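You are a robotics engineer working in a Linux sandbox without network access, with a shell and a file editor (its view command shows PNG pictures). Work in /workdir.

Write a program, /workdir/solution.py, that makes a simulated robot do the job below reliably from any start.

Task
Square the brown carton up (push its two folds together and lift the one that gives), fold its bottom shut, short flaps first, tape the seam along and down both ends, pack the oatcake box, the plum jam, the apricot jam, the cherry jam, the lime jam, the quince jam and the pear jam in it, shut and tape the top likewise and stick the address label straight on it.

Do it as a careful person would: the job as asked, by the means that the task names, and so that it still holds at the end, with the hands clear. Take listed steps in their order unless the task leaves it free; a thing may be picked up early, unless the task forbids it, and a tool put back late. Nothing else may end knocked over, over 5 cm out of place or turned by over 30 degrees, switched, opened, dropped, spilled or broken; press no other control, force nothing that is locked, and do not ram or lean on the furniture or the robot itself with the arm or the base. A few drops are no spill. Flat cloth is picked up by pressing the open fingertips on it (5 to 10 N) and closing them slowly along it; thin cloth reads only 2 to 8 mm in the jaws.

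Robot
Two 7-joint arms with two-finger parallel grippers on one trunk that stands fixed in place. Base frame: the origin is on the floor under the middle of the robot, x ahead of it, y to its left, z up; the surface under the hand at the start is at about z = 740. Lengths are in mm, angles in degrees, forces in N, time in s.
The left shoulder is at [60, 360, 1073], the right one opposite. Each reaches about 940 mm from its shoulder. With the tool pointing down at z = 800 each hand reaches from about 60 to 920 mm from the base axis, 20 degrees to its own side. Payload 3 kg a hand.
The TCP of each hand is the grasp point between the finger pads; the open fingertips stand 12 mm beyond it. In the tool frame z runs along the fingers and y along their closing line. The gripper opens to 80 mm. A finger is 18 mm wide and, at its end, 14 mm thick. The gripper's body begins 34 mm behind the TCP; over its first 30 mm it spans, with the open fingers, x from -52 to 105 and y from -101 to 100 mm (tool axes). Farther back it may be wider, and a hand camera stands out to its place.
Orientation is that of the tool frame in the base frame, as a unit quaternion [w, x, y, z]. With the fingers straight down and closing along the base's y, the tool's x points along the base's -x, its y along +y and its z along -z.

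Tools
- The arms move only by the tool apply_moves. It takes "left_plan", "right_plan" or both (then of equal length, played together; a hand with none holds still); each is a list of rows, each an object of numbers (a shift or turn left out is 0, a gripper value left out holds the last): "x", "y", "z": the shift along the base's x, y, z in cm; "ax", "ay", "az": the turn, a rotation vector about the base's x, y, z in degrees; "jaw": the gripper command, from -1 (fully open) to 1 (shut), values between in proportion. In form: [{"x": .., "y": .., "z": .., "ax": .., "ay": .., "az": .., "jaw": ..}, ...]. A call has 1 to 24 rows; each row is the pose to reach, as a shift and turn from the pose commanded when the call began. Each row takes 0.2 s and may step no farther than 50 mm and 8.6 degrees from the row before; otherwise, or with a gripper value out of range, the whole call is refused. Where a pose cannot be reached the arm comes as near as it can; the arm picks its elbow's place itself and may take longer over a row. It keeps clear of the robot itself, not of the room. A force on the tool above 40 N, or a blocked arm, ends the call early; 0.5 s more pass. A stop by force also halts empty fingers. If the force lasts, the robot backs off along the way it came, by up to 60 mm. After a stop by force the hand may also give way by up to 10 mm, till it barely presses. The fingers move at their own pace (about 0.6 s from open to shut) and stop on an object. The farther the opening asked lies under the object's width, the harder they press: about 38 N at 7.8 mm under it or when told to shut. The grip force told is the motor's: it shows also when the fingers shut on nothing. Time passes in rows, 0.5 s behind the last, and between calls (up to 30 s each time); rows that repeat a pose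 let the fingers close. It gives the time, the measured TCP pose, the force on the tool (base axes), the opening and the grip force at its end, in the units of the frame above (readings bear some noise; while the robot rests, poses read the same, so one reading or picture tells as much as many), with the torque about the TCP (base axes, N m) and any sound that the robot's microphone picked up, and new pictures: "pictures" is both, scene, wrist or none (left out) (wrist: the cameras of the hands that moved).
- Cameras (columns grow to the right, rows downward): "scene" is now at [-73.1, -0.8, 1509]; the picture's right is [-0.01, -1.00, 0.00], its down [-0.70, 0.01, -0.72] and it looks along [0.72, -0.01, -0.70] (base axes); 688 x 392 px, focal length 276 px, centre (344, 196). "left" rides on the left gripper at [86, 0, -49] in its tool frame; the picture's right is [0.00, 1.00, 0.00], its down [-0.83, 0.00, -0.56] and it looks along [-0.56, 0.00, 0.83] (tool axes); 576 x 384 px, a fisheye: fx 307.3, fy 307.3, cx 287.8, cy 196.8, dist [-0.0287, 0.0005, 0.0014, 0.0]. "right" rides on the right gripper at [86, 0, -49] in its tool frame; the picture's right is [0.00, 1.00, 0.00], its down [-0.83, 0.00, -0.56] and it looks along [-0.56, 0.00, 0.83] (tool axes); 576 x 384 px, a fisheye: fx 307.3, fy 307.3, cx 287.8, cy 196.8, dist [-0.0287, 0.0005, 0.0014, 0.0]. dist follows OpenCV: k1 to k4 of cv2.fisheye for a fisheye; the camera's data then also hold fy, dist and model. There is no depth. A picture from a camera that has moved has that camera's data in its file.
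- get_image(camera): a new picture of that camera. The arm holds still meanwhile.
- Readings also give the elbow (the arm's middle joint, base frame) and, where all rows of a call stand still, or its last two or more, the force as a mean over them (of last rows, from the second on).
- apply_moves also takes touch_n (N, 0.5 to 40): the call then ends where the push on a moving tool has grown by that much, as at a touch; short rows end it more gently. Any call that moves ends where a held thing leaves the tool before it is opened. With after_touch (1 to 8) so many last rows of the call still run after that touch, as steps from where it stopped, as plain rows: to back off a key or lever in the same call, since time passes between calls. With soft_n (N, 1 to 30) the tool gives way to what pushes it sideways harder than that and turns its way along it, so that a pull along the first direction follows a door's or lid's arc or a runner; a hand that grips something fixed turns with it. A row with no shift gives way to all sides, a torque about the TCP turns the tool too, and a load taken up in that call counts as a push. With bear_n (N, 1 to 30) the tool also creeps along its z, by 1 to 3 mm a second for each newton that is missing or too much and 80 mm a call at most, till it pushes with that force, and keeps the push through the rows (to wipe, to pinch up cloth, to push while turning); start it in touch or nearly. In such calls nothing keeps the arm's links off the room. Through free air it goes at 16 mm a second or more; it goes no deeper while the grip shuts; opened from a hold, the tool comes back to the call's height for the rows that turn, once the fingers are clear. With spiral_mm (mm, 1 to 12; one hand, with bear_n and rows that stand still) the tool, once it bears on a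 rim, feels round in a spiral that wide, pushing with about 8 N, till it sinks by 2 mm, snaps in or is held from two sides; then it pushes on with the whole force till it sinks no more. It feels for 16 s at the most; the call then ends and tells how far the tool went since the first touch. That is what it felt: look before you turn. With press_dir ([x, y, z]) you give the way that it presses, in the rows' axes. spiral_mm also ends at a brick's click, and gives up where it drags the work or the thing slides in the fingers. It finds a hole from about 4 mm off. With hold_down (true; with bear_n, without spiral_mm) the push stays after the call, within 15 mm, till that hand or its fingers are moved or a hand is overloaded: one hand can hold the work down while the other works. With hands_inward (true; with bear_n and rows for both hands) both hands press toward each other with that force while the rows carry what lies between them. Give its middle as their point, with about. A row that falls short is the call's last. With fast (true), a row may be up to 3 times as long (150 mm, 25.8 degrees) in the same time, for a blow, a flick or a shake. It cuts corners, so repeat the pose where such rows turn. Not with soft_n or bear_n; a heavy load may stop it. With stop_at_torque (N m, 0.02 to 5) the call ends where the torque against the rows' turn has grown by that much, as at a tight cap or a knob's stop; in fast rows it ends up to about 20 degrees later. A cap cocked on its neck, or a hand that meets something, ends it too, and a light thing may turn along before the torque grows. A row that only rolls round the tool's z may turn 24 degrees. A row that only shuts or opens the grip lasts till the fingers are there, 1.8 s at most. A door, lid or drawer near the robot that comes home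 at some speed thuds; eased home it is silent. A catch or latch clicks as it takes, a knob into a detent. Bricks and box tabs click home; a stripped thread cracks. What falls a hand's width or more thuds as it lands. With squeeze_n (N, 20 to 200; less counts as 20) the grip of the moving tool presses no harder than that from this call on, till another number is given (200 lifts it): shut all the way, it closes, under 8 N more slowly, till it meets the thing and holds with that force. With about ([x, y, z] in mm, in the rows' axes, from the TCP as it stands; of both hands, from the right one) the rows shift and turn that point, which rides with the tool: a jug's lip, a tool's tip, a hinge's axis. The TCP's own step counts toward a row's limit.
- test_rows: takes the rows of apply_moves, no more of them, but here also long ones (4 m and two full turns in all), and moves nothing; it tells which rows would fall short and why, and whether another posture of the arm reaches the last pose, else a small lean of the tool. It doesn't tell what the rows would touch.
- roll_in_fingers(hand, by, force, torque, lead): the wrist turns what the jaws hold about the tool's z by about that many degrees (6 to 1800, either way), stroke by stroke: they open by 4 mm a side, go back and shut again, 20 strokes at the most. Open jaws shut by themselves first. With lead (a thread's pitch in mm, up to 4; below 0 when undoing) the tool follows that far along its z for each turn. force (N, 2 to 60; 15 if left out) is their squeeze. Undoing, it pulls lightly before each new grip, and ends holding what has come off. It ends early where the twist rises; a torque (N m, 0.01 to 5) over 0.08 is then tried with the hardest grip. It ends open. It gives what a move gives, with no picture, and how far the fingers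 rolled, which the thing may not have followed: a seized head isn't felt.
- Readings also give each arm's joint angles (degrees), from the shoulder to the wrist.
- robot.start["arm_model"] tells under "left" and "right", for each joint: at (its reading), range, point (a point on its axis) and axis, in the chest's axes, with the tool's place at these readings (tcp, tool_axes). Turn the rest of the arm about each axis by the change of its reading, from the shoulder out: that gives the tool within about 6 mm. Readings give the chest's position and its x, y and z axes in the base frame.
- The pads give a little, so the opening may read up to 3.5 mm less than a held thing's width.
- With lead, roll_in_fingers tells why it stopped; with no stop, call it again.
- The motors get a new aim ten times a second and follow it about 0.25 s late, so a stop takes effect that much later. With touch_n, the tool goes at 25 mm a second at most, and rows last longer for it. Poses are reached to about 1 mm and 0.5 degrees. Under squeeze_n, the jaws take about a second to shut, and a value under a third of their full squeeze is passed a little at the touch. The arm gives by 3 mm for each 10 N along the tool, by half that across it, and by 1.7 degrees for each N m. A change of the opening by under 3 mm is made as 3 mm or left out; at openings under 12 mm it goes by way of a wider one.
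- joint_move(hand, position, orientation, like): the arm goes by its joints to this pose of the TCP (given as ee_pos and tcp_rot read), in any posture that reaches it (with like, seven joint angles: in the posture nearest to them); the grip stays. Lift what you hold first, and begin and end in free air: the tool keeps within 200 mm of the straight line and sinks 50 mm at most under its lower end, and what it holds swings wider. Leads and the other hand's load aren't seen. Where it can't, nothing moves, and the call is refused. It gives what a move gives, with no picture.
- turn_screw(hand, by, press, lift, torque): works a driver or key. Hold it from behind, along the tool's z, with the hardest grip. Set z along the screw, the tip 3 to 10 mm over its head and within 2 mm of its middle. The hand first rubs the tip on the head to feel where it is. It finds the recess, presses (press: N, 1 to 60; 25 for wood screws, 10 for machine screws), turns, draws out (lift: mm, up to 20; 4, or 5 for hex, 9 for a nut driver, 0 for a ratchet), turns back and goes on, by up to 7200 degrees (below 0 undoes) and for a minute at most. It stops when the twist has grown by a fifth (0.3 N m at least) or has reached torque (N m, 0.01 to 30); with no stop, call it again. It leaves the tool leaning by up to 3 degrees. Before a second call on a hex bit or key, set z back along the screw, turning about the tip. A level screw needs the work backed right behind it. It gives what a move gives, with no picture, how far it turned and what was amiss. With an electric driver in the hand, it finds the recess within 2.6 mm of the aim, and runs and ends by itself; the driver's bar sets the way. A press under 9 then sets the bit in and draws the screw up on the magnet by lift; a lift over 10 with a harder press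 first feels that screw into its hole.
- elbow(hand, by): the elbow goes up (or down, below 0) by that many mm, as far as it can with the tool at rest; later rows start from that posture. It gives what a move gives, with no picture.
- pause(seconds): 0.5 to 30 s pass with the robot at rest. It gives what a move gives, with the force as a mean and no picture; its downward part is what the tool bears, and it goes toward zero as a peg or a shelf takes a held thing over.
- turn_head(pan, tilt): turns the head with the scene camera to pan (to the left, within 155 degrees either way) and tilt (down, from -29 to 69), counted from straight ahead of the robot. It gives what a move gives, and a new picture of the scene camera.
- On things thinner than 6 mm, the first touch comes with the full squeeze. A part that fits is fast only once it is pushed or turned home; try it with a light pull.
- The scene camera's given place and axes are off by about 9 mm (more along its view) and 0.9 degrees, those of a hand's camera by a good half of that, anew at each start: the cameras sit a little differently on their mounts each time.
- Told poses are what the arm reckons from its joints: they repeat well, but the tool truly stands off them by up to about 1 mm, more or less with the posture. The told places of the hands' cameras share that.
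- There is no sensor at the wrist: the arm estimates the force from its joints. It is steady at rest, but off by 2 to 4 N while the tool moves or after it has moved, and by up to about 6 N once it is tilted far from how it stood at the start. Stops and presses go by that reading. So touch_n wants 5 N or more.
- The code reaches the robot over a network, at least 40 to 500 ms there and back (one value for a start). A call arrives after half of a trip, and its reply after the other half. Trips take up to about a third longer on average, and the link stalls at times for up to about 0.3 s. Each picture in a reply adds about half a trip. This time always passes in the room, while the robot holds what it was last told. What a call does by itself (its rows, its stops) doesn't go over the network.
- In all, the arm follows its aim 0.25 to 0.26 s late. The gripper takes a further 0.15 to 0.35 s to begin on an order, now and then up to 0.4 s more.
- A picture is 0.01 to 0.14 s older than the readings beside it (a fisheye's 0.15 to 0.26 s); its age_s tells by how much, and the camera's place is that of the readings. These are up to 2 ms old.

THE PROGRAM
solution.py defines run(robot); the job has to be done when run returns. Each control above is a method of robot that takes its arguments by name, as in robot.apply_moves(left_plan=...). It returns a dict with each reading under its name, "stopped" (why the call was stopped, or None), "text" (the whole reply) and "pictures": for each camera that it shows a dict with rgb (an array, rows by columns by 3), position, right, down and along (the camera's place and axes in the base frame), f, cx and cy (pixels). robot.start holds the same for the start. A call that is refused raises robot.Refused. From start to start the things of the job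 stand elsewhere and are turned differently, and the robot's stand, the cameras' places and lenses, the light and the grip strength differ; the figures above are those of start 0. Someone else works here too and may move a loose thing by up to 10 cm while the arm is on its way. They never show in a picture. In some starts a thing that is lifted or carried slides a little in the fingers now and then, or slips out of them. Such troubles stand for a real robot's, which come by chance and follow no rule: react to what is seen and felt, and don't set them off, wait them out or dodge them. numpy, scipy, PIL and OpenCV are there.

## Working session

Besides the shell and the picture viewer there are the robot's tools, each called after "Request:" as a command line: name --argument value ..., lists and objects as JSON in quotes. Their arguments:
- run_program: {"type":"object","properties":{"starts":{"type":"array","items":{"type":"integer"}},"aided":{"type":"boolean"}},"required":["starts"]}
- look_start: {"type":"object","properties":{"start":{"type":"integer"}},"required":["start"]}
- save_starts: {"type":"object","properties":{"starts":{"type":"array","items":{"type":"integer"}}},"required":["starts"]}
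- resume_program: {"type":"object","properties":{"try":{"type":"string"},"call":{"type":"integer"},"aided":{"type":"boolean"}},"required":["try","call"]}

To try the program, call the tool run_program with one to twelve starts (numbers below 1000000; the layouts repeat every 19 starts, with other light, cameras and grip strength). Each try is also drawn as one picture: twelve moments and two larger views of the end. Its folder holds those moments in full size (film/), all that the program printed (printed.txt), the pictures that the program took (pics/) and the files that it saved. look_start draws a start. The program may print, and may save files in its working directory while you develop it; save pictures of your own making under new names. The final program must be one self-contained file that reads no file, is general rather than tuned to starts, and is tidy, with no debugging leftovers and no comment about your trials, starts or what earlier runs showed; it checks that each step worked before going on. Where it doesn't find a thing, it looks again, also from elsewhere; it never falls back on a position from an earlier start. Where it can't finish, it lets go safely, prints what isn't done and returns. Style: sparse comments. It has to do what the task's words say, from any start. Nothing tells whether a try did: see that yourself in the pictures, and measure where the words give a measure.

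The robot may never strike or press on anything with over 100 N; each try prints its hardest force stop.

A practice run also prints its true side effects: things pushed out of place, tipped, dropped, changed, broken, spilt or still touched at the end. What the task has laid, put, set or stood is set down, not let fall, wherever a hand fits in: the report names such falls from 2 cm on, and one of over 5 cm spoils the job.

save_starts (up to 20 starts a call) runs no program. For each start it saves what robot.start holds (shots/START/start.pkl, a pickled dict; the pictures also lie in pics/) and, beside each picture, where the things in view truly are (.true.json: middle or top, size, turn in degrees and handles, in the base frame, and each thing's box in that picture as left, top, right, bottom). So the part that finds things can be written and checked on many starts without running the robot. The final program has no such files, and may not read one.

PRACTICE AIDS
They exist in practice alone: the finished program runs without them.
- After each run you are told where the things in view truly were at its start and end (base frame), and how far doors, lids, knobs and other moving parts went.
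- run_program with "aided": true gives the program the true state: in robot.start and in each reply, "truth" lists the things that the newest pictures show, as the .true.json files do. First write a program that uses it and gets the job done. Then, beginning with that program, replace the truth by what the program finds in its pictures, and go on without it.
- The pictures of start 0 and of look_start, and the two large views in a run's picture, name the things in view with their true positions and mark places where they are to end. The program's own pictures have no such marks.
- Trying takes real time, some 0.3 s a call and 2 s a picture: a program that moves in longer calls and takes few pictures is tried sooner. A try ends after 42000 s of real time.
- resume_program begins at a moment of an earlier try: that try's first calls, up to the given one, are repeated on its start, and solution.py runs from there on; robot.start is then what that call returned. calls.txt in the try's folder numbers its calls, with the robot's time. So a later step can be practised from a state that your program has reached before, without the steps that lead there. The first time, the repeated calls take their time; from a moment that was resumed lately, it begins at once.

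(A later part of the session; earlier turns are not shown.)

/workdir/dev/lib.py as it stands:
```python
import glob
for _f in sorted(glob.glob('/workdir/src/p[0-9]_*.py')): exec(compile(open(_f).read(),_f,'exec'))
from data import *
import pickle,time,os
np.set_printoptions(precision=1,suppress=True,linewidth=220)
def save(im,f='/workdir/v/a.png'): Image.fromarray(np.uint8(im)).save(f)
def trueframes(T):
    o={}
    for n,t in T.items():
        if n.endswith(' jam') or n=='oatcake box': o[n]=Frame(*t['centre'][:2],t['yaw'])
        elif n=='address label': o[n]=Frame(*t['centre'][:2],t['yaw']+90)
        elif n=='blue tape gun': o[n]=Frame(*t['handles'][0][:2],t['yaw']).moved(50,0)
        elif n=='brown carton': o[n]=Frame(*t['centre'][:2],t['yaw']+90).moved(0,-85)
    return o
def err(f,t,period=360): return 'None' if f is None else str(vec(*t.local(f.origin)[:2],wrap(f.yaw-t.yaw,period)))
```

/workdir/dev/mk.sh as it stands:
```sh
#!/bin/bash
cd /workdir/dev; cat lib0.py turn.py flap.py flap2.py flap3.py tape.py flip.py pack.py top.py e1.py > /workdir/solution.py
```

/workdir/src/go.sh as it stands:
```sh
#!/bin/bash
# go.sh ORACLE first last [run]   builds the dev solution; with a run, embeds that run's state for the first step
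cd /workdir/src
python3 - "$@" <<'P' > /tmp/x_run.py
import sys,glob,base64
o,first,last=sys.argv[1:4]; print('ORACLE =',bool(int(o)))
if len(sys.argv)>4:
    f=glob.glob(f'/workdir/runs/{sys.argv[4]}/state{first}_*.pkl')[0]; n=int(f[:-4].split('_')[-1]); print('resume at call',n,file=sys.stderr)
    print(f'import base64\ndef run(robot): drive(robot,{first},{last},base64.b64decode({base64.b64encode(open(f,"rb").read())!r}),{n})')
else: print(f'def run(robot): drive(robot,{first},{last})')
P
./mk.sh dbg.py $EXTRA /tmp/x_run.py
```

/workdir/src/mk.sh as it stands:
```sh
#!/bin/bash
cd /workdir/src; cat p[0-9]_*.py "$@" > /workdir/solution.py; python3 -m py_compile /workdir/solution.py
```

```bash
cd /workdir/src; cat p5_carton.py dbg.py; cat /tmp/x_droop.py; cat ../dev/fakejob.py; cat ../dev/fake.py; cat ../dev/ed.py
```

```text
# ---------------------------------------------------------------- seeing the carton

def lying(angles):
    """The panels of the carton on its side, its end walls at an angle to the table."""
    dy, dz = 170 * cos(angles[0]), 170 * sin(angles[0])
    ring = [(120 + dy / 2, 0), (dy / 2 - 120, 0), (-120 - dy / 2, dz + 6), (120 - dy / 2, dz + 6)]
    ring = [(y + 3 * np.sign(y), z + TABLE) for y, z in ring]
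    return np.array([[(-134, *a), (134, *a), (134, *b), (-134, *b)] for a, b in zip(ring, np.roll(ring, 1, 0))])


def upright(rim):
    """The panels of the standing carton, by the angles of its left, right, far and near flap."""
    def panels(angles):
        found = [[(-LONG, -SHORT, TABLE + 8), (LONG, -SHORT, TABLE + 8), (LONG, SHORT, TABLE + 8), (-LONG, SHORT, TABLE + 8)]]
        for out, half, width, z, angle in zip(np.array([(0, 1, 0), (0, -1, 0), (1, 0, 0), (-1, 0, 0)]),
                                              (SHORT, SHORT, LONG, LONG), (LONG, LONG, SHORT, SHORT),
                                              (rim, rim, rim + LONG_RIM, rim + LONG_RIM), angles):
            across, hinge = np.cross(UP, out), out * half + UP * z
            foot, wall = out * (half + 2) + UP * TABLE, across * (width + 2)
            tip, flap = hinge + FLAP * (UP * cos(angle) - out * sin(angle)), across * (width - 3)
            found += [[foot - wall, foot + wall, hinge + 2 * out + wall, hinge + 2 * out - wall],
                      [hinge - flap, hinge + flap, tip + flap, tip - flap]]
        return np.array(found)
    return panels


TOP_UP, BOTTOM_UP = upright(RIM), upright(HIGH_RIM)


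def bounds(panels):
    return [(0, 0, abs(panels[..., 0]).max(), abs(panels[..., 1]).max(), 0, panels[..., 2].max())]


class Likeness:
    """Scores how well panels cover what is brown in a picture, and how well their borders lie on its edges."""

    def __init__(self, view, around, cell, spare, blur, edges):
        pixels = view.project(around)
        low = np.maximum(pixels.min(0) - spare, 0)
        high = np.maximum(low + 30, np.minimum(pixels.max(0) + spare, view.clear.shape[::-1]))
        grid = np.dstack(np.meshgrid(np.arange(low[0], high[0], cell), np.arange(low[1], high[1], cell)))
        self.shape, self.eye = grid.shape[:2], view.position
        self.rays = np.float32(view.rays(grid).reshape(-1, 3).T)
        clear = sample(view.clear, grid)
        brown, light = (sample(cv2.GaussianBlur(f, (0, 0), blur), grid) for f in (view.field('brown'), view.colours[..., 2]))
        self.cover = (2 * brown - 1) * clear * ramp(light, -2.2, -1.4)
        changes = [abs(np.diff(light, axis=axis)) / .25 + abs(np.diff(brown, axis=axis)) / .5 for axis in (0, 1)]
        self.borders = [(np.tanh(c) - .3) * np.delete(clear, 0, axis) for axis, c in enumerate(changes) if edges]

    def labels(self, panels):
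        """The number of the nearest panel in each direction, 0 for none."""
        corner = panels[:, 0]
        inverse = np.linalg.inv(np.stack([panels[:, 1] - corner, panels[:, 3] - corner, corner - self.eye], 2))
        labels, nearest = np.zeros(self.rays.shape[1], np.uint8), np.zeros(self.rays.shape[1], np.float32)
        for k, (a, b, nearness) in enumerate(np.float32(inverse) @ self.rays, 1):
            hit = (np.minimum(a, b) > 0) & (np.maximum(np.maximum(a, b), nearest) < nearness)
            labels[hit], nearest[hit] = k, nearness[hit]
        return labels.reshape(self.shape)

    def score(self, panels):
        labels = self.labels(panels)
        return self.cover[labels > 0].sum() + sum(b[np.diff(labels, axis=axis) > 0].sum() for axis, b in enumerate(self.borders))

    def match(self, panels):
        """From -1 to 1: how brown the panels are, less how brown the band round them is."""
        inside = np.uint8(self.labels(panels) > 0)
        band = cv2.dilate(inside, np.ones((17, 17))) - inside
        return (self.cover[inside > 0].sum() / (inside.sum() + 1) - self.cover[band > 0].sum() / (band.sum() + 1)) / 2


def fit_carton(views, frame, shape, angles, choices=()):
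    """The carton's frame and the angles of its shape, each out of some choices, and how well that matches."""
    def panels(x):
        return frame.moved(*x[:3]).points(shape(x[3:]))

    def best(options):
        return max(options, key=lambda x: sum(scorer.score(panels(x)) for scorer in scorers))

    def climb(x, steps):
        for _ in range(12):
            before = x
            for step in steps:
                x = best([x, x + step, x - step])
            if x is before:
                break
        return x

    x = vec(0, 0, 0, *angles)
    steps = np.diag(vec(1, 1, .4, *[1.5] * len(angles)))[:None if len(choices) else 3]
    for size in 12, 4, 1.5:
        scorers = [Likeness(view, panels(x).reshape(-1, 3), 3, 70, 1, True) for view in views]
        for i in range(3, len(steps)):
            x = best([x] + [np.r_[x[:i], a, x[i + 1:]] for a in choices])
        x = climb(x, size * steps)
    scorers = [Likeness(view, panels(x).reshape(-1, 3), 1.5, 18, 4, False) for view in views]
    for size in 1.2, .4:
        x = climb(x, size * steps[:3])
    return frame.moved(*x[:3]), list(x[3:]), min(scorer.match(panels(x)) for scorer in scorers)


def lies_flat_at(views, frame):
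    """Whether there is card under all four corners."""
    return all(sample(view.field('brown'), view.project(frame.points(np.array([[(x, y, TABLE + 6) for x in (-122, 122)]])))).min() > .5
               for view, y in zip(views, (192, -192)))


def tape_gaps(views, frame, top):
    """How many of some spots along the seam and down both ends are no more orange than the card beside them."""
    gaps = 0
    for view, side in zip(views, (1, -1)):
        spots = [(side * y, top) for y in (10, 40, 70, 100)] + [(side * (SHORT + 2), top - z) for z in (20, 32)]
        P = frame.points(np.array([[(x, y, z) for x in (-10, 0, 10, -50, -42, 42, 50)] for y, z in spots]))
        blueness = sample(view.colours[..., 1], view.project(P))
        gaps += int((np.median(blueness[:, 3:], 1) - np.median(blueness[:, :3], 1) < .1).sum())
    return gaps


# ---- development only
import json, sys, time, pickle, traceback, os, copy
np.set_printoptions(precision=1,suppress=True,linewidth=220)
class Spy:
    def __init__(s,r,n=0): s.r=r; s.start=r.start; s.Refused=r.Refused; s.n=n; s.tag=''; s.truth={}; s.T={}; s.log=open('log.jsonl','w')
    def say(s,*a):
        s.log.write(json.dumps(dict(call='say',n=s.n,tag=s.tag,text=' '.join(map(str,a))))+'\n'); s.log.flush()
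    def __getattr__(s,name):
        f=getattr(s.r,name)
        def call(**k):
            try: out=f(**k)
            except s.Refused as e: s.say('REFUSED',name,e); raise
            s.n+=1
            rec={a:v for a,v in out.items() if a not in('pictures','text')}; rec.update(n=s.n,call=name,tag=s.tag)
            fr=[x for x in traceback.extract_stack()[:-1] if x.filename.endswith('solution.py')]
            rec['where']='>'.join(f'{x.name}:{x.lineno}' for x in fr if x.name not in('run','<lambda>','send','<module>','<listcomp>','drive'))
            note=' / '.join(l for l in out['text'].split('\n') if l.strip() and not l.startswith(('time_s','left_','right_','chest','head','truth','stops so far','picture')) and 'joints allow' not in l)
            rec['note']=note
            if name=='get_image':
                s.truth[k['camera']]={t['name']:t for t in out.get('truth') or []}; s.T.update(s.truth[k['camera']]); p=out['pictures'][k['camera']]
                rec['camera']=k['camera']; rec['pic']={a:v for a,v in p.items() if a!='rgb'}
                rec['file']=f"p{s.n:03d}_{k['camera']}.png"; cv2.imwrite(rec['file'],np.asarray(p['rgb'])[...,::-1]); rec['note']=''
            else: rec.pop('truth',None)
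            s.log.write(json.dumps(rec,default=lambda a:np.asarray(a).tolist())+'\n'); s.log.flush()
            return out
        return call
def oracle(T,shape,angles,old):
    C={k[13:]:v for k,v in T.items() if k.startswith('brown carton')}
    ang=[C[k]['now'] if 'back' not in k else 180-C[k]['now'] for k in ('left wall','right wall','back wall') if k in C]
    W={k:vec(*C[k]['centre']) for k in ('left wall','right wall') if k in C}
    if len(W)==2: c=(W['left wall']+W['right wall'])/2; f=Frame(*c[:2],bearing(W['left wall']-W['right wall'])-90)
    else:
        k=next(iter(W)); ax=[C[n]['axis'] for n in C if n.endswith('flap') and n.startswith(('left','right'))]
        yaw=wrap(bearing(ax[0]),180) if ax else old.yaw
        f=Frame(*W[k][:2],yaw).moved(0,-122 if k[0]=='l' else 122)
    if shape is lying: return f,ang[:1],ang[:1]
    part=' bottom flap' if shape is BOTTOM_UP else ' top flap'
    names=('left','right')+(('back','front') if shape is BOTTOM_UP else ('front','back'))
    return f,[C[n+part]['now'] if n+part in C else a for n,a in zip(names,angles)],ang[:1]
ORACLE=False
def trueframe(T,thing):
    n={'label':'address label','tape gun':'blue tape gun','flat carton':'brown carton'}.get(thing.name,thing.name)
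    if n not in T: return None
    t=T[n]
    if thing.kind is LABEL: return Frame(*t['centre'][:2],t['yaw']+90)
    if thing.kind is GUN: return Frame(*t['handles'][0][:2],t['yaw']).moved(50,0)
    if thing.kind is FLAT: return Frame(*t['centre'][:2],t['yaw']+90).moved(0,-85)
    return Frame(*t['centre'][:2],t['yaw'])
class DevJob(Job):
    def refind(s,thing,views,*a):
        old=thing.frame; ok=Job.refind(s,thing,views,*a); t=trueframe(s.robot.T,thing); f=thing.frame
        e=None if t is None else vec(*t.local(f.origin)[:2],0 if thing.kind is JAR else wrap(f.yaw-t.yaw,180))
        s.robot.say('REFIND' if not ok or f.distance(old)>5 or e is not None and abs(e).max()>2.5 else 'refind',thing.name,ok,'moved',round(f.distance(old),1),'err',e); return ok
    def fit_carton(s,shape,angles,choices=()):
        r=s.robot; T={}
        for h in SIDES: T.update(r.truth.get(h,{}))
        try: tr=oracle(T,shape,angles,s.carton.frame) if T else None
        except Exception: tr=None
        got=Job.fit_carton(s,shape,angles,choices)
        d=lambda f:(round(f.x,1),round(f.y,1),round(f.yaw,1))
        r.say('CARTON',{lying:'lying',TOP_UP:'top',BOTTOM_UP:'bottom'}[shape],2,'guess',d(s.carton.frame),[round(a) for a in angles],'got',d(got[0]),[round(a) for a in got[1]],round(float(got[2]),2),*(('true',d(tr[0]),[round(a) for a in tr[1]],tr[2]) if tr else ()))
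        return got
def freeze(job):
    K={JAR:'JAR',BOX:'BOX',LABEL:'LABEL',GUN:'GUN',FLAT:'FLAT'}
    class P(pickle.Pickler):
        def persistent_id(s,o):
            if isinstance(o,Kind): return K[o]
            if o is job.robot: return 'robot'
            if isinstance(o,type) and o.__name__ in globals() and globals()[o.__name__] is o and o.__module__!='numpy' and not o.__module__.startswith('scipy'): return o.__name__
    import io; f=io.BytesIO(); st=job.bot.state; job.bot.state=None; job.views=[]; P(f).dump(job); job.bot.state=st; return f.getvalue()
def thaw(data,robot):
    class U(pickle.Unpickler):
        def persistent_load(s,k): return robot if k=='robot' else globals()[k]
    import io; job=U(io.BytesIO(data)).load(); job.bot.state=robot.start; return job
def drive(robot,first=0,last=99,state=None,n=0):
    r=Spy(robot,n); job=DevJob(r) if state is None else thaw(state,r); t0=time.time()
    for i,(name,step) in enumerate(job.steps()):
        if not first<=i<=last: continue
        r.tag=name; r.say('STEP',i,name,'wall',round(time.time()-t0))
        if i: open(f'state{i}_{r.n}.pkl','wb').write(freeze(job))
        try: step()
        except Exception as e:
            w='>'.join(f'{x.name}:{x.lineno}' for x in traceback.extract_tb(e.__traceback__)[1:])
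            print('FAIL',i,name,r.n,w,repr(e)[:300]); r.say('FAIL',w,repr(e)); 
            for h in SIDES: r.get_image(camera=h)
            return job
        if i==0: r.say('THINGS',[(t.name[:5],round(t.frame.x),round(t.frame.y),round(t.frame.yaw)) for t in job.bot.things],'table',round(job.bot.table.x),round(job.bot.table.y),round(job.bot.table.yaw,1),job.bot.half_width)
    open(f'state{i+1 if last==99 else last+1}_{r.n}.pkl','wb').write(freeze(job))
    print('done',r.n,round(time.time()-t0)); return job
def gun_in_hand(job,tag):
    r=job.robot; r.pause(seconds=.5); r.get_image(camera=RIGHT); t=r.truth[RIGHT].get('blue tape gun')
    p,R=job.bot.pose(RIGHT)
    if t:
        c,h=(vec(*t['centre'])-p)@R,(vec(*t['handles'][0])-p)@R
        r.say('GUN',tag,'centre',c,'handle',h,'pitch %.1f'%np.degrees(np.arctan2((c-h)[2],-(c-h)[0])),'tz %.2f'%R[2,2],job.bot.force(RIGHT),job.bot.torque(RIGHT)*10)
    else: r.say('GUN',tag,'unseen')
_send=Bot.send
def send(s,rows,options):
    _send(s,rows,options)
    if JOB and RIGHT in rows and s.width(RIGHT)<30: gun_in_hand(JOB[0],s.state['time_s'])
Bot.send=send
JOB=[]
def drive(robot,first,last,state,n):
    r=Spy(robot,n); job=thaw(state,r); JOB.append(job); b=job.bot
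    job.take_gun()
    for i in range(3): r.pause(seconds=3); gun_in_hand(job,'wait')
    b.shift({RIGHT:[(0,0,100),(-100,0,100)]},step=47)
    b.shift({RIGHT:[(0,0,-60),(0,0,0)]},step=47)
    job.begin(taping_legs, job.held[RIGHT][1], HIGH_RIM + LID, 30, hands=[RIGHT], like=TAPING_POSTURE)
    for i in range(2): r.pause(seconds=3); gun_in_hand(job,'wait')
    r.get_image(camera='scene'); r.get_image(camera=LEFT)
import lib
def _req(c,m):
    if not c and any(k in m for k in ('safe way','out of reach','no place','no room')): raise Trouble(m)
lib.require=_req; lib.lies_flat_at=lambda *a:True; lib.tape_gaps=lambda *a:0; lib.LABEL.fit=lambda *a:None
class FakeJob(Job):
    carton=None
    def look(s,*hands): s.robot.t+=1; return [None]*len(hands)
    def survey(s):
        b=s.bot; T={}
        for m in [int(x) for x in os.listdir('/workdir/shots') if int(x)%19==s.n]: T.update(layout(m))
        F=trueframes(T)
        for k,d in (('left wall',-120),('back wall',85)):
            if 'brown carton '+k in T: W=T['brown carton '+k]; F['brown carton']=Frame(*W['centre'][:2],wrap(bearing(W['axis'])-180)).moved(0,d)
        G={3:(861,-356,-1),7:(879,-380,-7),11:(946,-294,22),13:(835,-279,13),14:(856,-295,4)}.get(s.n,(834,-371+(100 if s.n in(4,8) else 0),10))
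        F['blue tape gun']=Frame(*G).moved(-43,-17)
        b.table,b.half_width=find_table([View(p,table_colour(p),np.zeros(6)) for p in s.robot.start['pictures'].values()])
        for x,y,z,yaw,pitch in SURVEY: b.travel({h:[(vec(x,k*y,z),Rz(k*yaw)@Ry(pitch)@DOWN,80)] for h,k in SIDES.items()},b.table)
        s.box,s.label,s.gun,s.carton=(Thing(k,F[n]) for k,n in((BOX,'oatcake box'),(LABEL,'address label'),(GUN,'blue tape gun'),(FLAT,'brown carton')))
        s.label.frame=s.label.frame.moved(0,0,wrap(s.label.frame.yaw,180)-s.label.frame.yaw); s.carton.frame=Frame(s.carton.frame.x,s.carton.frame.y,wrap(s.carton.frame.yaw))
        jars=[]
        for n in JAMS: t=Thing(JAR,Frame(F[n+' jam'].x,F[n+' jam'].y,0)); t.name=n+' jam'; jars.append(t)
        b.things=[s.box,s.label,s.gun,s.carton]+jars; s.goods=[s.box]+jars; s.settle()
    def refind(s,thing,*a):
        s.robot.target=thing
        for h in SIDES: s.robot.minw[h]={JAR:49,BOX:39,GUN:22}.get(thing.kind,0)
        return True
    def look_over(s): s.bot.travel({h:[(vec(40,k*310,1050),DOWN,80)] for h,k in SIDES.items()},s.bot.table)
    def fit_carton(s,shape,angles,choices=()): return s.carton.frame,angles,1
    def find_stuck_label(s): s.inspect(TOP_UP,SHUT); return s.carton.frame.moved(44,30,90 if s.n%2 else -90)
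    def put_on_table(s,*a,**k): s.puts=getattr(s,'puts',0)+1; return Job.put_on_table(s,*a,**k)
def why(b,hand,q,skip):
    P,r=b.arms[hand].links(q[None]); o={'slack%d'%np.minimum(q-b.arms[hand].low,b.arms[hand].high-q).argmin():3*b.arms[hand].slack(q[None])[0],'trunk':np.hypot(P[0,:,0],P[0,:,1]).min()-190,'table':(P[0,:,2]-TABLE-r).min(),'wall':((b.half_width+15-abs(b.table.local(P)[0,:,1]))-r).min()}
    for t in [t for t in b.things if t is not skip]: g=t.gap(P)[0]-r; o[t.name+str(g.argmin())]=g.min()
    k=min(o,key=o.get); return k,round(o[k])
def explain(b,hand,path,skip=None):
    m,top,entry,_,Q=b.plan(hand,path,None); onward=densify([entry]+path); Q=b.postures(hand,*entry[:2]); o=f'{hand} plan {m:.0f} from {b.aim[hand][0]} q {b.joints(hand)} entry {entry[0]} room {b.room_along(hand,[top]+swing(hand,top,entry)):.0f} n={len(Q)}'
    if len(Q):
        M=b.trace(hand,Q,onward)[1]; q=Q[M.argmax()]; o+=f' best {M.max():.0f} {q}'; w=[]
        for i,x in enumerate(onward): q,miss=b.arms[hand].follow(q[None],*x[:2]); q=q[0]; w.append((why(b,hand,q,skip)[::-1],i,round(miss[0])))
        o+=f' {min(w)} of {len(onward)} miss {max(x[2] for x in w)}'
    return o
_travel=Pilot.travel
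def travel(b,paths,frame=BASE,like=None,detour=False,skip=None):
    try: return _travel(b,paths,frame,like,detour)
    except Trouble as e:
        raise Trouble(str(e)+''.join('\n      '+explain(b,h,[frame.pose(*w) for w in p],skip) for h,p in paths.items()))
Pilot.travel=travel
_choose=Job.choose
def choose(s,hand,options,thing):
    c=_choose(s,hand,options,thing)
    if c is None and len(options)<=4:
        for f,g in options[:2]:
            p,R,o=f.pose(*g)
            s.robot.warn.insert(0,f"CHOOSE {thing.name} room{s.bot.room_along(hand,[(p+UP*z,R) for z in (0,20,50,100)],opening=o,skip=thing):.0f} stretch{norm(p-210*R[:,2]-SHOULDERS[hand]):.0f} "+explain(s.bot,hand,[f.pose(*offset(g,0,0,z)) for z in (45,0,45)]))
    return c
FakeJob.choose=choose
if os.environ.get('V'):
  _t2=Pilot.travel
  def travel2(b,paths,frame=BASE,like=None,detour=False):
    for h,p in paths.items():
        w=b.plan(h,[frame.pose(*x) for x in p],like)
        if w.arc or len(w.postures):
            import lib; A=lib.AMPLE; lib.AMPLE=-999; m0=b.plan(h,[frame.pose(*x) for x in p],None).margin; lib.AMPLE=A
            print(h[0],'arc' if w.arc else 'JM ',b.robot.where()[-40:],'%.0f->%.0f'%(m0,w.margin),b.joints(h).round(),w.postures[0].round() if len(w.postures) else len(w.arc))
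    return _t2(b,paths,frame,like,detour)
  Pilot.travel=travel2

def plot(job,P=None,f='/workdir/v/a.png'):
    xs,ys=np.arange(1200,200,-2),np.arange(760,-660,-2); G=np.dstack([*np.meshgrid(xs,ys,indexing='ij'),np.full((len(xs),len(ys)),TABLE)])
    im=np.full(G.shape,255,np.uint8); L=job.bot.table.local(G); im[(L[...,0]>0)&(abs(L[...,1])<job.bot.half_width)]=(200,230,200)
    for t in job.bot.things: im[t.gap(G)<=0]={JAR:(200,150,0),BOX:(255,255,0),GUN:(0,0,255),LABEL:(0,0,0),FLAT:(170,120,80)}[t.kind]
    for h in SIDES: im[abs(np.linalg.norm((G-SHOULDERS[h])[...,:2],axis=2)-760)<1.5]=(0,150,0)
    for p in [] if P is None else P: cv2.circle(im,(int((760-p[1])/2),int((1200-p[0])/2)),1,(255,0,0),-1)
    return im
# offline kinematic dry run of the whole job on a saved layout
from lib import *
import sys,traceback
class Refused(Exception): pass
class FakeRobot:
    Refused=Refused
    def __init__(s,n):
        s.start=pickle.load(open(f'/workdir/shots/{n}/start.pkl','rb')); s.st={k:v for k,v in s.start.items() if k!='pictures'}
        ch=vec(*s.start['chest position']); s.arms={h:Arm(s.start['arm_model'][h],ch) for h in SIDES}
        s.q={h:vec(*s.st[h+'_joint angles'])[None] for h in SIDES}; s.aim={}
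        for h in SIDES:
            w,x,y,z=s.st[h+'_tcp_rot']; s.aim[h]=vec(*s.st[h+'_ee_pos']),Rotation.from_quat([x,y,z,w]).as_matrix()
        s.t=0; s.n=0; s.job=None; s.minw={h:0 for h in SIDES}; s.warn=[]
    def out(s,text=''):
        for h in SIDES:
            p,R=s.aim[h]; x,y,z,w=Rotation.from_matrix(R).as_quat()
            s.st[h+'_ee_pos']=list(p); s.st[h+'_tcp_rot']=[w,x,y,z]; s.st[h+'_joint angles']=list(s.q[h][0])
        s.st['left_contact_force']=[0,15,9]; s.st['right_contact_force']=[0,-15,0]
        s.n+=1; return {**s.st,'text':text,'stopped':None,'pictures':{}}
    def where(s): return '>'.join(f'{x.name}:{x.lineno}' for x in traceback.extract_stack() if ('p6_' in x.filename or x.name=='travel' and 'p3_' in x.filename) and x.name not in('<lambda>','<genexpr>','handle','errand','begin'))
    def apply_moves(s,left_plan=None,right_plan=None,**o):
        text=''; plans={h:p for h,p in ((LEFT,left_plan),(RIGHT,right_plan)) if p}; base=dict(s.aim); n=len(next(iter(plans.values()))); assert 1<=n<=24
        for i in range(n):
            for h,plan in plans.items():
                r=plan[i]; p=base[h][0]+10*vec(r['x'],r['y'],r['z']); R=turn(vec(r['ax'],r['ay'],r['az']))@base[h][1]
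                assert norm(p-s.aim[h][0])<50.01 and norm(rotvec(R@s.aim[h][1].T))<8.61,'row too long'
                s.q[h],miss=s.arms[h].follow(s.q[h],p,R,4); s.aim[h]=p,R
                if miss[0]>8: s.warn.append(f'miss {miss[0]:.0f} {h} {s.where()}')
                m=s.job.bot.margin(h,s.q[h])[0]
                if m<0: s.warn.append(f'links {m:.0f} {why(s.job.bot,h,s.q[h][0],None)[0]} {h} {s.where()}')
                s.st[h+'_gripper_width']=max(40*(1-r['jaw']),s.minw[h] if r['jaw']>.99 else 0)
            P={h:s.aim[h][0]+hand_points(s.st[h+'_gripper_width'])@s.aim[h][1].T for h in SIDES}
            d=np.linalg.norm(P[LEFT][:,None]-P[RIGHT],axis=2).min()
            if d<12: s.warn.append(f'hands {d:.0f} {s.where()}')
            for h in plans:
                for t in s.job.bot.things:
                    if t is not s.job.carton and t is not s.target and t.gap(P[h]).min()<3: s.warn.append(f'near {t.name} {t.gap(P[h]).min():.0f} {h} {s.where()}')
        s.t+=.2*n+.8; return s.out(text)
    def joint_move(s,hand,position,orientation,like):
        w,x,y,z=orientation; s.aim[hand]=vec(*position),Rotation.from_quat([x,y,z,w]).as_matrix()
        s.q[hand],_=s.arms[hand].follow(vec(*like)[None],*s.aim[hand],10); s.t+=5; s.jm=getattr(s,'jm',0)+1; return s.out()
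    def pause(s,seconds): s.t+=seconds; return s.out()
    target=None
def layout(n):
    T={}
    for f in glob.glob(f'/workdir/shots/{n}/pics/*.true.json'):
        for t in json.load(open(f))['things']: T[t['name']]=t
    return T
exec(open('/workdir/dev/fakejob.py').read())
def dry(n,last=99):
    r=FakeRobot(n); job=FakeJob(r); r.job=job; job.n=n; res=[]
    for i,(name,step) in enumerate(job.steps()):
        if i>last: break
        t=time.time()
        try: step()
        except Exception as e:
            res.append(f"FAIL {name} {'>'.join(f'{x.name}:{x.lineno}' for x in traceback.extract_tb(e.__traceback__)[1:])} {e}"); break
    seen={}
    for w in [w for w in r.warn if not(w.startswith('hands') and int(w.split()[1])>=5)]: seen.setdefault(' '.join(x for x in w.split() if not x.lstrip('-').isdigit()),w)
    return f"{n}: t={r.t:.0f} calls={r.n} jm={getattr(r,'jm',0)} moved={getattr(job,'puts',0)} "+'\n    '.join(res+list(seen.values())[:8])
if __name__=='__main__':
    from multiprocessing import Pool
    ns=list(map(int,sys.argv[1:])) or range(19)
    with Pool(min(len(ns),os.cpu_count())) as p:
        for o in p.imap(dry,ns): print(o,flush=True)
def sub(f,*pairs):
    p='/workdir/src/'+f; s=open(p).read()
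    for a,b in zip(pairs[::2],pairs[1::2]):
        assert s.count(a)==1,(f,s.count(a),a[:80]); s=s.replace(a,b)
    open(p,'w').write(s)
def between(f,a,b,new):
    p='/workdir/src/'+f; s=open(p).read(); assert s.count(a)==1,(f,s.count(a),a); i=s.index(a); j=s.index(b,i+1) if b else len(s)
    open(p,'w').write(s[:i]+new+s[j:])
```

```bash
cd /workdir/src; ./go.sh 0 0 99; cd ..; cat dev/lg.py; ls runs | tail -20; ls runs/075_start14 | head -80; nproc
```

```text
import sys,json,glob,numpy as np
np.set_printoptions(precision=0,suppress=True,linewidth=220)
# lg.py run [from to]  : says and notes; with a range all calls
runs=sorted(glob.glob('/workdir/runs/'+sys.argv[1]+'*')); rng=list(map(int,sys.argv[2:4])) if len(sys.argv)>3 else None
pat=sys.argv[2] if len(sys.argv)==3 else None
import re
I=lambda v:'['+' '.join('%d'%round(x) for x in v)+']'
for run in runs:
  if len(runs)>1: print('==',run.split('/')[-1])
  for l in open(run+'/log.jsonl'):
    r=json.loads(l); o=None
    if rng and not rng[0]<=r['n']<=rng[1]: continue
    note=re.sub(r'\(the readings.*?\)|; the commanded pose.*?(/|$)|stopped in ','',r.get('note','')).replace('the force on the tool ','')
    w='>'.join(r.get('where','').split('>')[-3:])
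    if r['call']=='say': o=f"{r['n']} {r['text']}"
    elif rng:
        o=f"{r['n']} {r['call'][:5]} {w} "+('' if r['call']=='get_image' else ' '.join(f"{h[0]}{I(r[h+'_ee_pos'])}F{I(r[h+'_contact_force'])}w{r[h+'_gripper_width']:.0f}" for h in ('left','right')))+' '+note[:200]
    elif note and not re.fullmatch(r'(heard: (rip|snap|, )+|row \d+ \(\w+ hand\): changed by as much as was asked| / )+',note): o=f"{r['n']} {w} {note[:220]}"
    if o and (not pat or re.search(pat,o)): print(o)
070_start3
071_start0
071_start11
071_start13
071_start3
072_start0
072_start11
072_start13
072_start3
073_start0
074_start13
075_start1
075_start10
075_start14
075_start15
075_start2
075_start4
075_start7
075_start8
076_start14
calls.txt
film
film.png
log.jsonl
p003_left.png
p004_right.png
p007_left.png
p008_right.png
p011_left.png
p012_right.png
p015_left.png
p016_right.png
p019_left.png
p020_right.png
p023_left.png
p035_right.png
p047_right.png
p059_right.png
p072_left.png
p073_right.png
p077_left.png
p078_right.png
p089_left.png
p090_right.png
p104_left.png
p105_right.png
p120_left.png
p121_right.png
p133_left.png
p134_right.png
p152_left.png
p153_right.png
p160_left.png
p161_right.png
p173_left.png
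p174_right.png
p182_left.png
p183_right.png
p186_right.png
p225_left.png
p226_right.png
p238_left.png
p239_right.png
p242_right.png
p281_left.png
p282_right.png
p283_left.png
p284_right.png
pics
printed.txt
solution.py
state1_20.pkl
state2_73.pkl
state3_105.pkl
state4_143.pkl
state5_183.pkl
2
```

```bash
cd /workdir; python3 dev/lg.py 075_start14 73 143 | cut -c1-260
```

```text
73 get_i make_room:1385>look_over:1311>look:1138  
73 REFIND cherry jam False moved 0.0 err [0.  1.4 0. ]
73 STEP 2 squaring the carton wall 155
74 apply begin:1456>travel:746>play:237 l[694 261 866]F[0 0 -1]w48 r[677 -195 866]F[0 2 0]w48 
75 apply square:1476>open_out:1491>play:237 l[694 260 806]F[1 1 0]w48 r[677 -194 806]F[0 1 0]w48 
76 pause square:1476>open_out:1492>look:1137 l[694 261 806]F[1 1 0]w48 r[677 -194 806]F[0 1 0]w48 
77 get_i square:1476>open_out:1492>look:1138  
78 get_i square:1476>open_out:1492>look:1138  
79 apply square:1476>open_out:1498>play:237 l[694 246 756]F[2 22 2]w48 r[679 -179 756]F[0 -24 3]w48 
80 apply square:1476>open_out:1499>play:237 l[694 236 754]F[1 10 0]w48 r[678 -173 830]F[0 -10 4]w48 
81 apply square:1476>open_out:1499>play:237 l[670 188 755]F[1 5 -1]w48 r[657 -144 907]F[1 -4 4]w48 
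82 apply square:1476>open_out:1499>play:237 l[656 154 756]F[1 12 -1]w48 r[647 -97 923]F[-1 -4 20]w48 
83 apply square:1476>open_out:1501>play:237 l[655 149 756]F[0 -1 0]w48 r[645 -96 905]F[0 -1 0]w48 row 4 (left hand): passed its limit at 40 N 
84 apply back_out:1462>shift:263>play:237 l[655 159 781]F[1 0 0]w48 r[644 -106 930]F[0 1 -1]w48 
85 apply back_out:1462>shift:263>play:237 l[656 180 796]F[1 -1 -1]w48 r[644 -126 944]F[1 2 -3]w48 
86 apply back_out:1462>shift:263>play:237 l[656 180 896]F[1 0 -1]w48 r[644 -126 1044]F[1 0 -1]w48 
87 apply inspect:1203>travel:746>play:237 l[658 239 1030]F[0 -1 1]w80 r[640 -261 1030]F[1 2 1]w80 
88 pause square:1479>inspect:1204>look:1137 l[658 239 1030]F[0 -1 1]w80 r[640 -261 1030]F[1 2 1]w80 
89 get_i square:1479>inspect:1204>look:1138  
90 get_i square:1479>inspect:1204>look:1138  
90 CARTON lying 2 guess (648.8, -11.7, -2.1) [85] got (644.5, -48.2, -2.0) [42] 0.74 true (521.0, -162.7, 88.5) [42] [41.6]
91 apply begin:1456>travel:746>play:237 l[652 162 864]F[1 0 -1]w48 r[637 -257 970]F[0 1 0]w48 
92 apply square:1476>open_out:1491>play:237 l[652 162 804]F[0 0 1]w48 r[637 -257 910]F[0 0 0]w48 
93 apply square:1476>open_out:1498>play:237 l[652 147 754]F[2 8 0]w48 r[639 -241 862]F[0 -5 2]w48 
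94 apply square:1476>open_out:1499>play:237 l[650 97 756]F[0 2 0]w48 r[640 -213 912]F[-1 -2 3]w48 
95 apply square:1476>open_out:1499>play:237 l[649 72 756]F[-1 2 -1]w48 r[640 -174 913]F[1 -1 2]w48 
96 apply square:1476>open_out:1501>play:237 l[649 72 756]F[-1 2 -1]w48 r[641 -173 905]F[1 1 4]w48 
97 apply square:1476>open_out:1502>play:237 l[652 162 906]F[0 0 1]w48 r[641 -173 904]F[2 2 3]w48 
98 apply square:1476>open_out:1503>play:237 l[652 162 906]F[0 0 0]w48 r[642 -124 881]F[0 0 0]w48 
99 apply square:1476>open_out:1505>play:237 l[652 162 906]F[0 0 1]w48 r[644 -99 866]F[1 2 1]w48 row 8 (right hand): changed by as much as was asked
100 apply square:1476>open_out:1506>play:237 l[652 162 906]F[0 0 1]w48 r[639 -180 917]F[-2 1 1]w48 
101 apply square:1476>open_out:1506>play:237 l[652 162 906]F[0 0 0]w48 r[636 -269 981]F[0 1 -1]w48 
102 apply inspect:1203>travel:746>play:237 l[652 160 1030]F[0 0 -1]w80 r[634 -331 1029]F[0 1 0]w80 
103 pause square:1479>inspect:1204>look:1137 l[652 161 1030]F[0 0 -1]w80 r[634 -331 1029]F[0 1 0]w80 
104 get_i square:1479>inspect:1204>look:1138  
105 get_i square:1479>inspect:1204>look:1138  
105 CARTON lying 2 guess (643.1, -88.8, -2.0) [85] got (644.7, -95.8, -2.3) [82] 0.61 true (645.5, -96.0, -2.1) [82] [81.5]
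105 STEP 3 standing it bottom up wall 252
106 apply begin:1456>travel:741>play:237 l[598 97 962]F[0 1 0]w80 r[634 -331 1029]F[1 1 0]w80 
107 apply begin:1456>travel:741>play:237 l[650 73 981]F[0 0 -2]w80 r[634 -331 1029]F[0 2 0]w80 
108 joint travel:743>take_posture:755>reposture:291 l[651 73 981]F[1 2 -1]w80 r[634 -331 1029]F[1 2 0]w80 
109 apply begin:1456>travel:746>play:237 l[650 73 981]F[0 2 -1]w72 r[635 -298 1002]F[1 1 2]w72 
110 apply begin:1456>travel:746>play:237 l[650 73 981]F[0 1 0]w72 r[636 -266 979]F[1 -1 3]w72 
111 apply tumble:1515>play:237 l[650 66 847]F[-1 0 0]w72 r[637 -260 849]F[2 -1 1]w72 row 7 (right hand): passed its limit at 94 N 
112 apply back_out:1462>shift:263>play:237 l[650 76 874]F[0 0 0]w72 r[636 -270 874]F[1 0 2]w72 
113 apply back_out:1462>shift:263>play:237 l[651 96 888]F[1 -1 -1]w72 r[636 -290 890]F[1 2 2]w72 
114 apply back_out:1462>shift:263>play:237 l[651 97 988]F[0 0 -2]w72 r[635 -290 989]F[0 1 2]w72 
115 apply inspect:1203>travel:741>play:237 l[651 96 988]F[0 0 -1]w72 r[635 -290 1009]F[-1 1 2]w72 
116 joint travel:743>take_posture:755>reposture:291 l[651 97 988]F[1 0 -2]w72 r[635 -330 1030]F[0 1 0]w72 
117 apply inspect:1203>travel:746>play:237 l[654 127 1011]F[1 0 0]w80 r[634 -330 1030]F[0 1 0]w80 
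118 apply inspect:1203>travel:746>play:237 l[655 154 1031]F[0 0 1]w80 r[634 -330 1030]F[0 1 1]w80 
119 pause tumble:1522>inspect:1204>look:1137 l[655 154 1031]F[0 0 1]w80 r[634 -330 1030]F[0 1 1]w80 
120 get_i tumble:1522>inspect:1204>look:1138  
121 get_i tumble:1522>inspect:1204>look:1138  
121 CARTON lying 2 guess (644.7, -95.8, -2.3) [85] got (644.7, -95.7, -2.9) [84] 0.63 true (645.5, -96.0, -2.1) [82] [81.5]
122 apply begin:1456>travel:746>play:237 l[654 112 1006]F[1 0 1]w72 r[634 -296 1004]F[1 1 0]w72 
123 apply begin:1456>travel:746>play:237 l[652 74 982]F[0 0 0]w72 r[634 -264 981]F[0 0 3]w72 
124 apply tumble:1515>play:237 l[651 64 845]F[0 1 -1]w72 r[635 -257 844]F[2 0 2]w72 row 7 (right hand): passed its limit at 40 N 
125 apply back_out:1462>shift:263>play:237 l[652 76 870]F[-1 0 0]w72 r[634 -266 868]F[1 1 2]w72 
126 apply back_out:1462>shift:263>play:237 l[654 95 885]F[0 0 -2]w72 r[633 -286 884]F[2 1 2]w72 
127 apply back_out:1462>shift:263>play:237 l[653 95 985]F[0 1 -1]w72 r[633 -286 984]F[1 -1 2]w72 
128 apply inspect:1203>travel:741>play:237 l[653 95 985]F[0 1 -1]w72 r[633 -286 1004]F[2 0 2]w72 
129 joint travel:743>take_posture:755>reposture:291 l[653 95 985]F[0 0 0]w72 r[632 -330 1031]F[1 0 0]w72 
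130 apply inspect:1203>travel:746>play:237 l[656 126 1009]F[2 0 -1]w80 r[632 -329 1029]F[1 0 0]w80 
131 apply inspect:1203>travel:746>play:237 l[658 155 1031]F[0 -1 0]w80 r[632 -329 1029]F[1 0 0]w80 
132 pause tumble:1522>inspect:1204>look:1137 l[658 155 1031]F[0 -1 0]w80 r[632 -329 1029]F[1 0 0]w80 
133 get_i tumble:1522>inspect:1204>look:1138  
134 get_i tumble:1522>inspect:1204>look:1138  
134 CARTON lying 2 guess (644.7, -95.7, -2.9) [85] got (644.7, -95.6, -2.3) [84] 0.62 true (645.5, -96.0, -2.1) [82] [81.5]
135 apply begin:1456>travel:746>play:237 l[654 114 1005]F[0 0 0]w72 r[634 -295 1004]F[0 0 2]w72 
136 apply begin:1456>travel:746>play:237 l[651 74 982]F[0 2 -1]w72 r[636 -264 981]F[1 1 2]w72 
137 apply tumble:1515>play:237 l[650 59 831]F[-1 0 0]w72 r[638 -247 833]F[1 3 13]w72 
138 apply tumble:1516>play:237 l[650 42 831]F[-2 9 1]w72 r[639 -231 831]F[0 -8 5]w73 
139 apply tumble:1517>play:237 l[651 42 831]F[-1 15 2]w72 r[640 -231 831]F[0 -13 7]w73 
140 apply tumble:1525>play:237 l[650 72 915]F[2 13 -2]w72 r[623 -200 914]F[0 -13 2]w72 
141 apply tumble:1525>play:237 l[650 106 885]F[1 14 -1]w72 r[602 -163 884]F[-2 -14 3]w72 
142 apply tumble:1528>play:237 l[651 115 877]F[-1 0 -1]w72 r[599 -173 876]F[0 0 4]w72 
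143 apply tumble:1529>play:237 l[655 140 1027]F[0 -1 -1]w72 r[594 -198 1026]F[1 -1 1]w72 
143 STEP 4 shutting the bottom wall 352
```

```bash
cd /workdir; python3 dev/lg.py 075_start14 'THINGS|refind|REFIND' | cut -c1-400; cat runs/075_start14/printed.txt | tail -30 | cut -c1-300; python3 - <<'P'
import json
for l in open('/workdir/runs/075_start14/log.jsonl'):
    r=json.loads(l)
    if r['call']!='say' and r['n'] in (81,82,83,111,124,137,138): print(r['n'], r['right_ee_pos'],r['right_tcp_rot'],r['right_joint angles'],r['right_contact_force'],r['right_wrist_torque'],r['left_ee_pos'],r['left_contact_force'],r['left_wrist_torque'],r['note'])
P
cat dev/sheet.py; cat dev/t6.py; cat dev/t14.py
```

```text
20 THINGS [('oatca', 724, 428, -12), ('label', 866, 324, -6), ('tape ', 813, -316, 3), ('flat ', 686, 34, -2), ('plum ', 599, 420, 0), ('quinc', 581, -361, 0), ('lime ', 613, -225, 0), ('cherr', 664, 308, 0), ('pear ', 701, -202, 0), ('apric', 603, 526, 0)] table 530 35 -0.0 600.0
23 refind cherry jam True moved 0.5 err [-0.7  0.9  0. ]
35 refind lime jam True moved 0.5 err [-0.7 -0.1  0. ]
47 refind quince jam True moved 0.9 err [ 0.3 -0.8  0. ]
59 refind pear jam True moved 0.7 err [ 0.7 -1.1  0. ]
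73 REFIND cherry jam False moved 0.0 err [0.  1.4 0. ]
186 refind tape gun True moved 1.4 err [-1.4  0.  -0.6]
242 REFIND tape gun True moved 5.5 err [-0.9  0.6 -0.6]
FAIL 5 taping the bottom 282 <lambda>:1691>tape:1561 Trouble('the tape does not hold the seam')
81 [656.7, -144.5, 906.7] [-0.142, -0.679, 0.707, -0.139] [9.4, 33.0, 18.4, 97.1, -33.0, 66.8, -44.3] [0.9, -4.0, 3.5] [0.03, 0.29, 0.02] [669.7, 188.2, 755.4] [1.2, 4.7, -0.6] [0.06, 0.11, -0.22] 
82 [646.9, -97.0, 922.9] [-0.244, -0.652, 0.677, -0.239] [22.3, 41.2, 15.1, 82.0, -40.4, 87.7, -39.1] [-0.6, -3.8, 19.9] [0.21, 0.29, 0.02] [656.3, 154.3, 756.2] [0.9, 12.3, -0.8] [-0.74, 0.09, -0.07] 
83 [644.8, -96.3, 905.1] [-0.246, -0.654, 0.675, -0.235] [22.3, 42.4, 15.0, 82.6, -40.4, 86.4, -38.5] [-0.1, -1.1, 0.1] [0.19, 0.3, -0.25] [655.1, 148.9, 756.1] [-0.2, -1.4, 0.4] [0.13, -0.21, -0.02] stopped in row 4 (left hand): the force on the tool passed its limit at 40 N (the readings are from after the stop); the commanded pose is now the measured one
111 [636.6, -259.8, 848.6] [-0.28, 0.428, 0.636, 0.578] [-12.5, 39.6, 3.7, 113.0, 82.8, 79.7, -2.3] [1.5, -0.6, 0.7] [-0.08, -0.09, 0.35] [649.7, 66.0, 846.9] [-0.8, -0.3, -0.1] [-0.08, -0.1, 0.0] stopped in row 7 (right hand): the force on the tool passed its limit at 94 N (the readings are from after the stop); the commanded pose is now the measured one
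124 [635.4, -256.6, 843.5] [-0.271, 0.435, 0.634, 0.579] [-10.9, 39.5, 2.5, 113.9, 84.9, 79.1, -3.2] [1.8, 0.5, 1.7] [-0.17, -0.15, 0.3] [651.4, 64.3, 844.8] [-0.1, 0.7, -0.6] [-0.04, -0.22, -0.1] stopped in row 7 (right hand): the force on the tool passed its limit at 40 N (the readings are from after the stop); the commanded pose is now the measured one
137 [637.8, -247.3, 832.7] [-0.27, 0.44, 0.645, 0.564] [-9.4, 40.4, 2.5, 112.9, 84.6, 76.8, -2.7] [0.8, 2.9, 12.8] [-1.57, 0.52, 0.12] [649.6, 59.3, 831.0] [-0.6, 0.1, 0.1] [0.04, -0.03, 0.03] 
138 [639.1, -231.4, 830.8] [-0.273, 0.432, 0.636, 0.579] [-9.4, 41.6, 3.9, 112.5, 86.4, 77.2, -4.2] [0.4, -8.0, 4.6] [-0.22, -0.15, 0.23] [649.7, 41.8, 831.4] [-2.1, 9.3, 0.9] [-0.05, 0.06, -0.19] 
import sys
from PIL import Image,ImageDraw
# sheet.py cols scale files...
cols=int(sys.argv[1]); sc=float(sys.argv[2]); ims=[]
for f in sys.argv[3:]:
    f,*c=f.split('@'); f=sorted(__import__('glob').glob(f))[-1]; a=Image.open(f).convert('RGB')
    if c: a=a.crop(tuple(map(int,c[0].split(','))))
    a=a.resize((int(a.width*sc),int(a.height*sc)),Image.LANCZOS); ImageDraw.Draw(a).text((3,3),f.split('/')[-1],fill=(255,255,0)); ims.append(a)
w=max(a.width for a in ims);h=max(a.height for a in ims)
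W=Image.new('RGB',(w*min(cols,len(ims)),h*((len(ims)+cols-1)//cols)))
for i,a in enumerate(ims): W.paste(a,((i%cols)*w,(i//cols)*h))
W.save('/workdir/v/a.png')
from lib import *
import io
def thaw(run,i):
    f=glob.glob(f'/workdir/runs/{run}/state{i}_*.pkl')[0]
    class U(pickle.Unpickler):
        def persistent_load(s,k): return None if k=='robot' else Job if k=='DevJob' else globals()[k]
    return U(open(f,'rb')).load()
def view_of(job,p): return View(p,job.green[p['hand']],job.mounts[p['hand']])
def draw(v,P,col=(255,0,0),im=None):
    im=v.rgb.copy()*1.6 if im is None else im
    for u in v.project(P): cv2.circle(im,tuple(np.int32(u*16)),12,col,-1,shift=4)
    return np.clip(im,0,255)
if __name__=='__main__':
  ims=[]
  for run,ns in (('068_start0',(129,)),('068_start3',(140,147))):
    job=thaw(run,1)
    TT={}
    for p in pics(run):
        TT.update(p['truth'])
        if p['rec']['n'] in ns:
            v=view_of(job,p); T=trueframes(TT); g=T['blue tape gun']; ims.append(draw(v,g.points(GUN.P)))
  save(np.hstack(ims))
from fake import *
n=int(sys.argv[1]); r=FakeRobot(n); job=FakeJob(r); r.job=job; job.n=n; ims=[]
op=job.put_on_table
def put(hand,frames):
    t=job.held[hand][0]; a=t.frame
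    try: op(hand,frames)
    finally: print(t.name,round(a.x),round(a.y),'->',round(t.frame.x),round(t.frame.y),len(frames),[(round(f.x),round(f.y)) for f in frames[::12]])
job.put_on_table=put
try:
    for i,(name,step) in enumerate(job.steps()):
        step()
        if i<2: ims.append(plot(job,job.swept(True))); print(job.slide)
        if i==int(sys.argv[2]): break
except Trouble as e: print(name,e)
ims.append(plot(job,job.swept(False))); save(np.hstack(ims))
```

```bash
cd /workdir; python3 dev/sheet.py 2 1 runs/075_start14/p104_left.png runs/075_start14/p105_right.png runs/075_start14/p089_left.png runs/075_start14/p090_right.png
```

```text
(no output)
```

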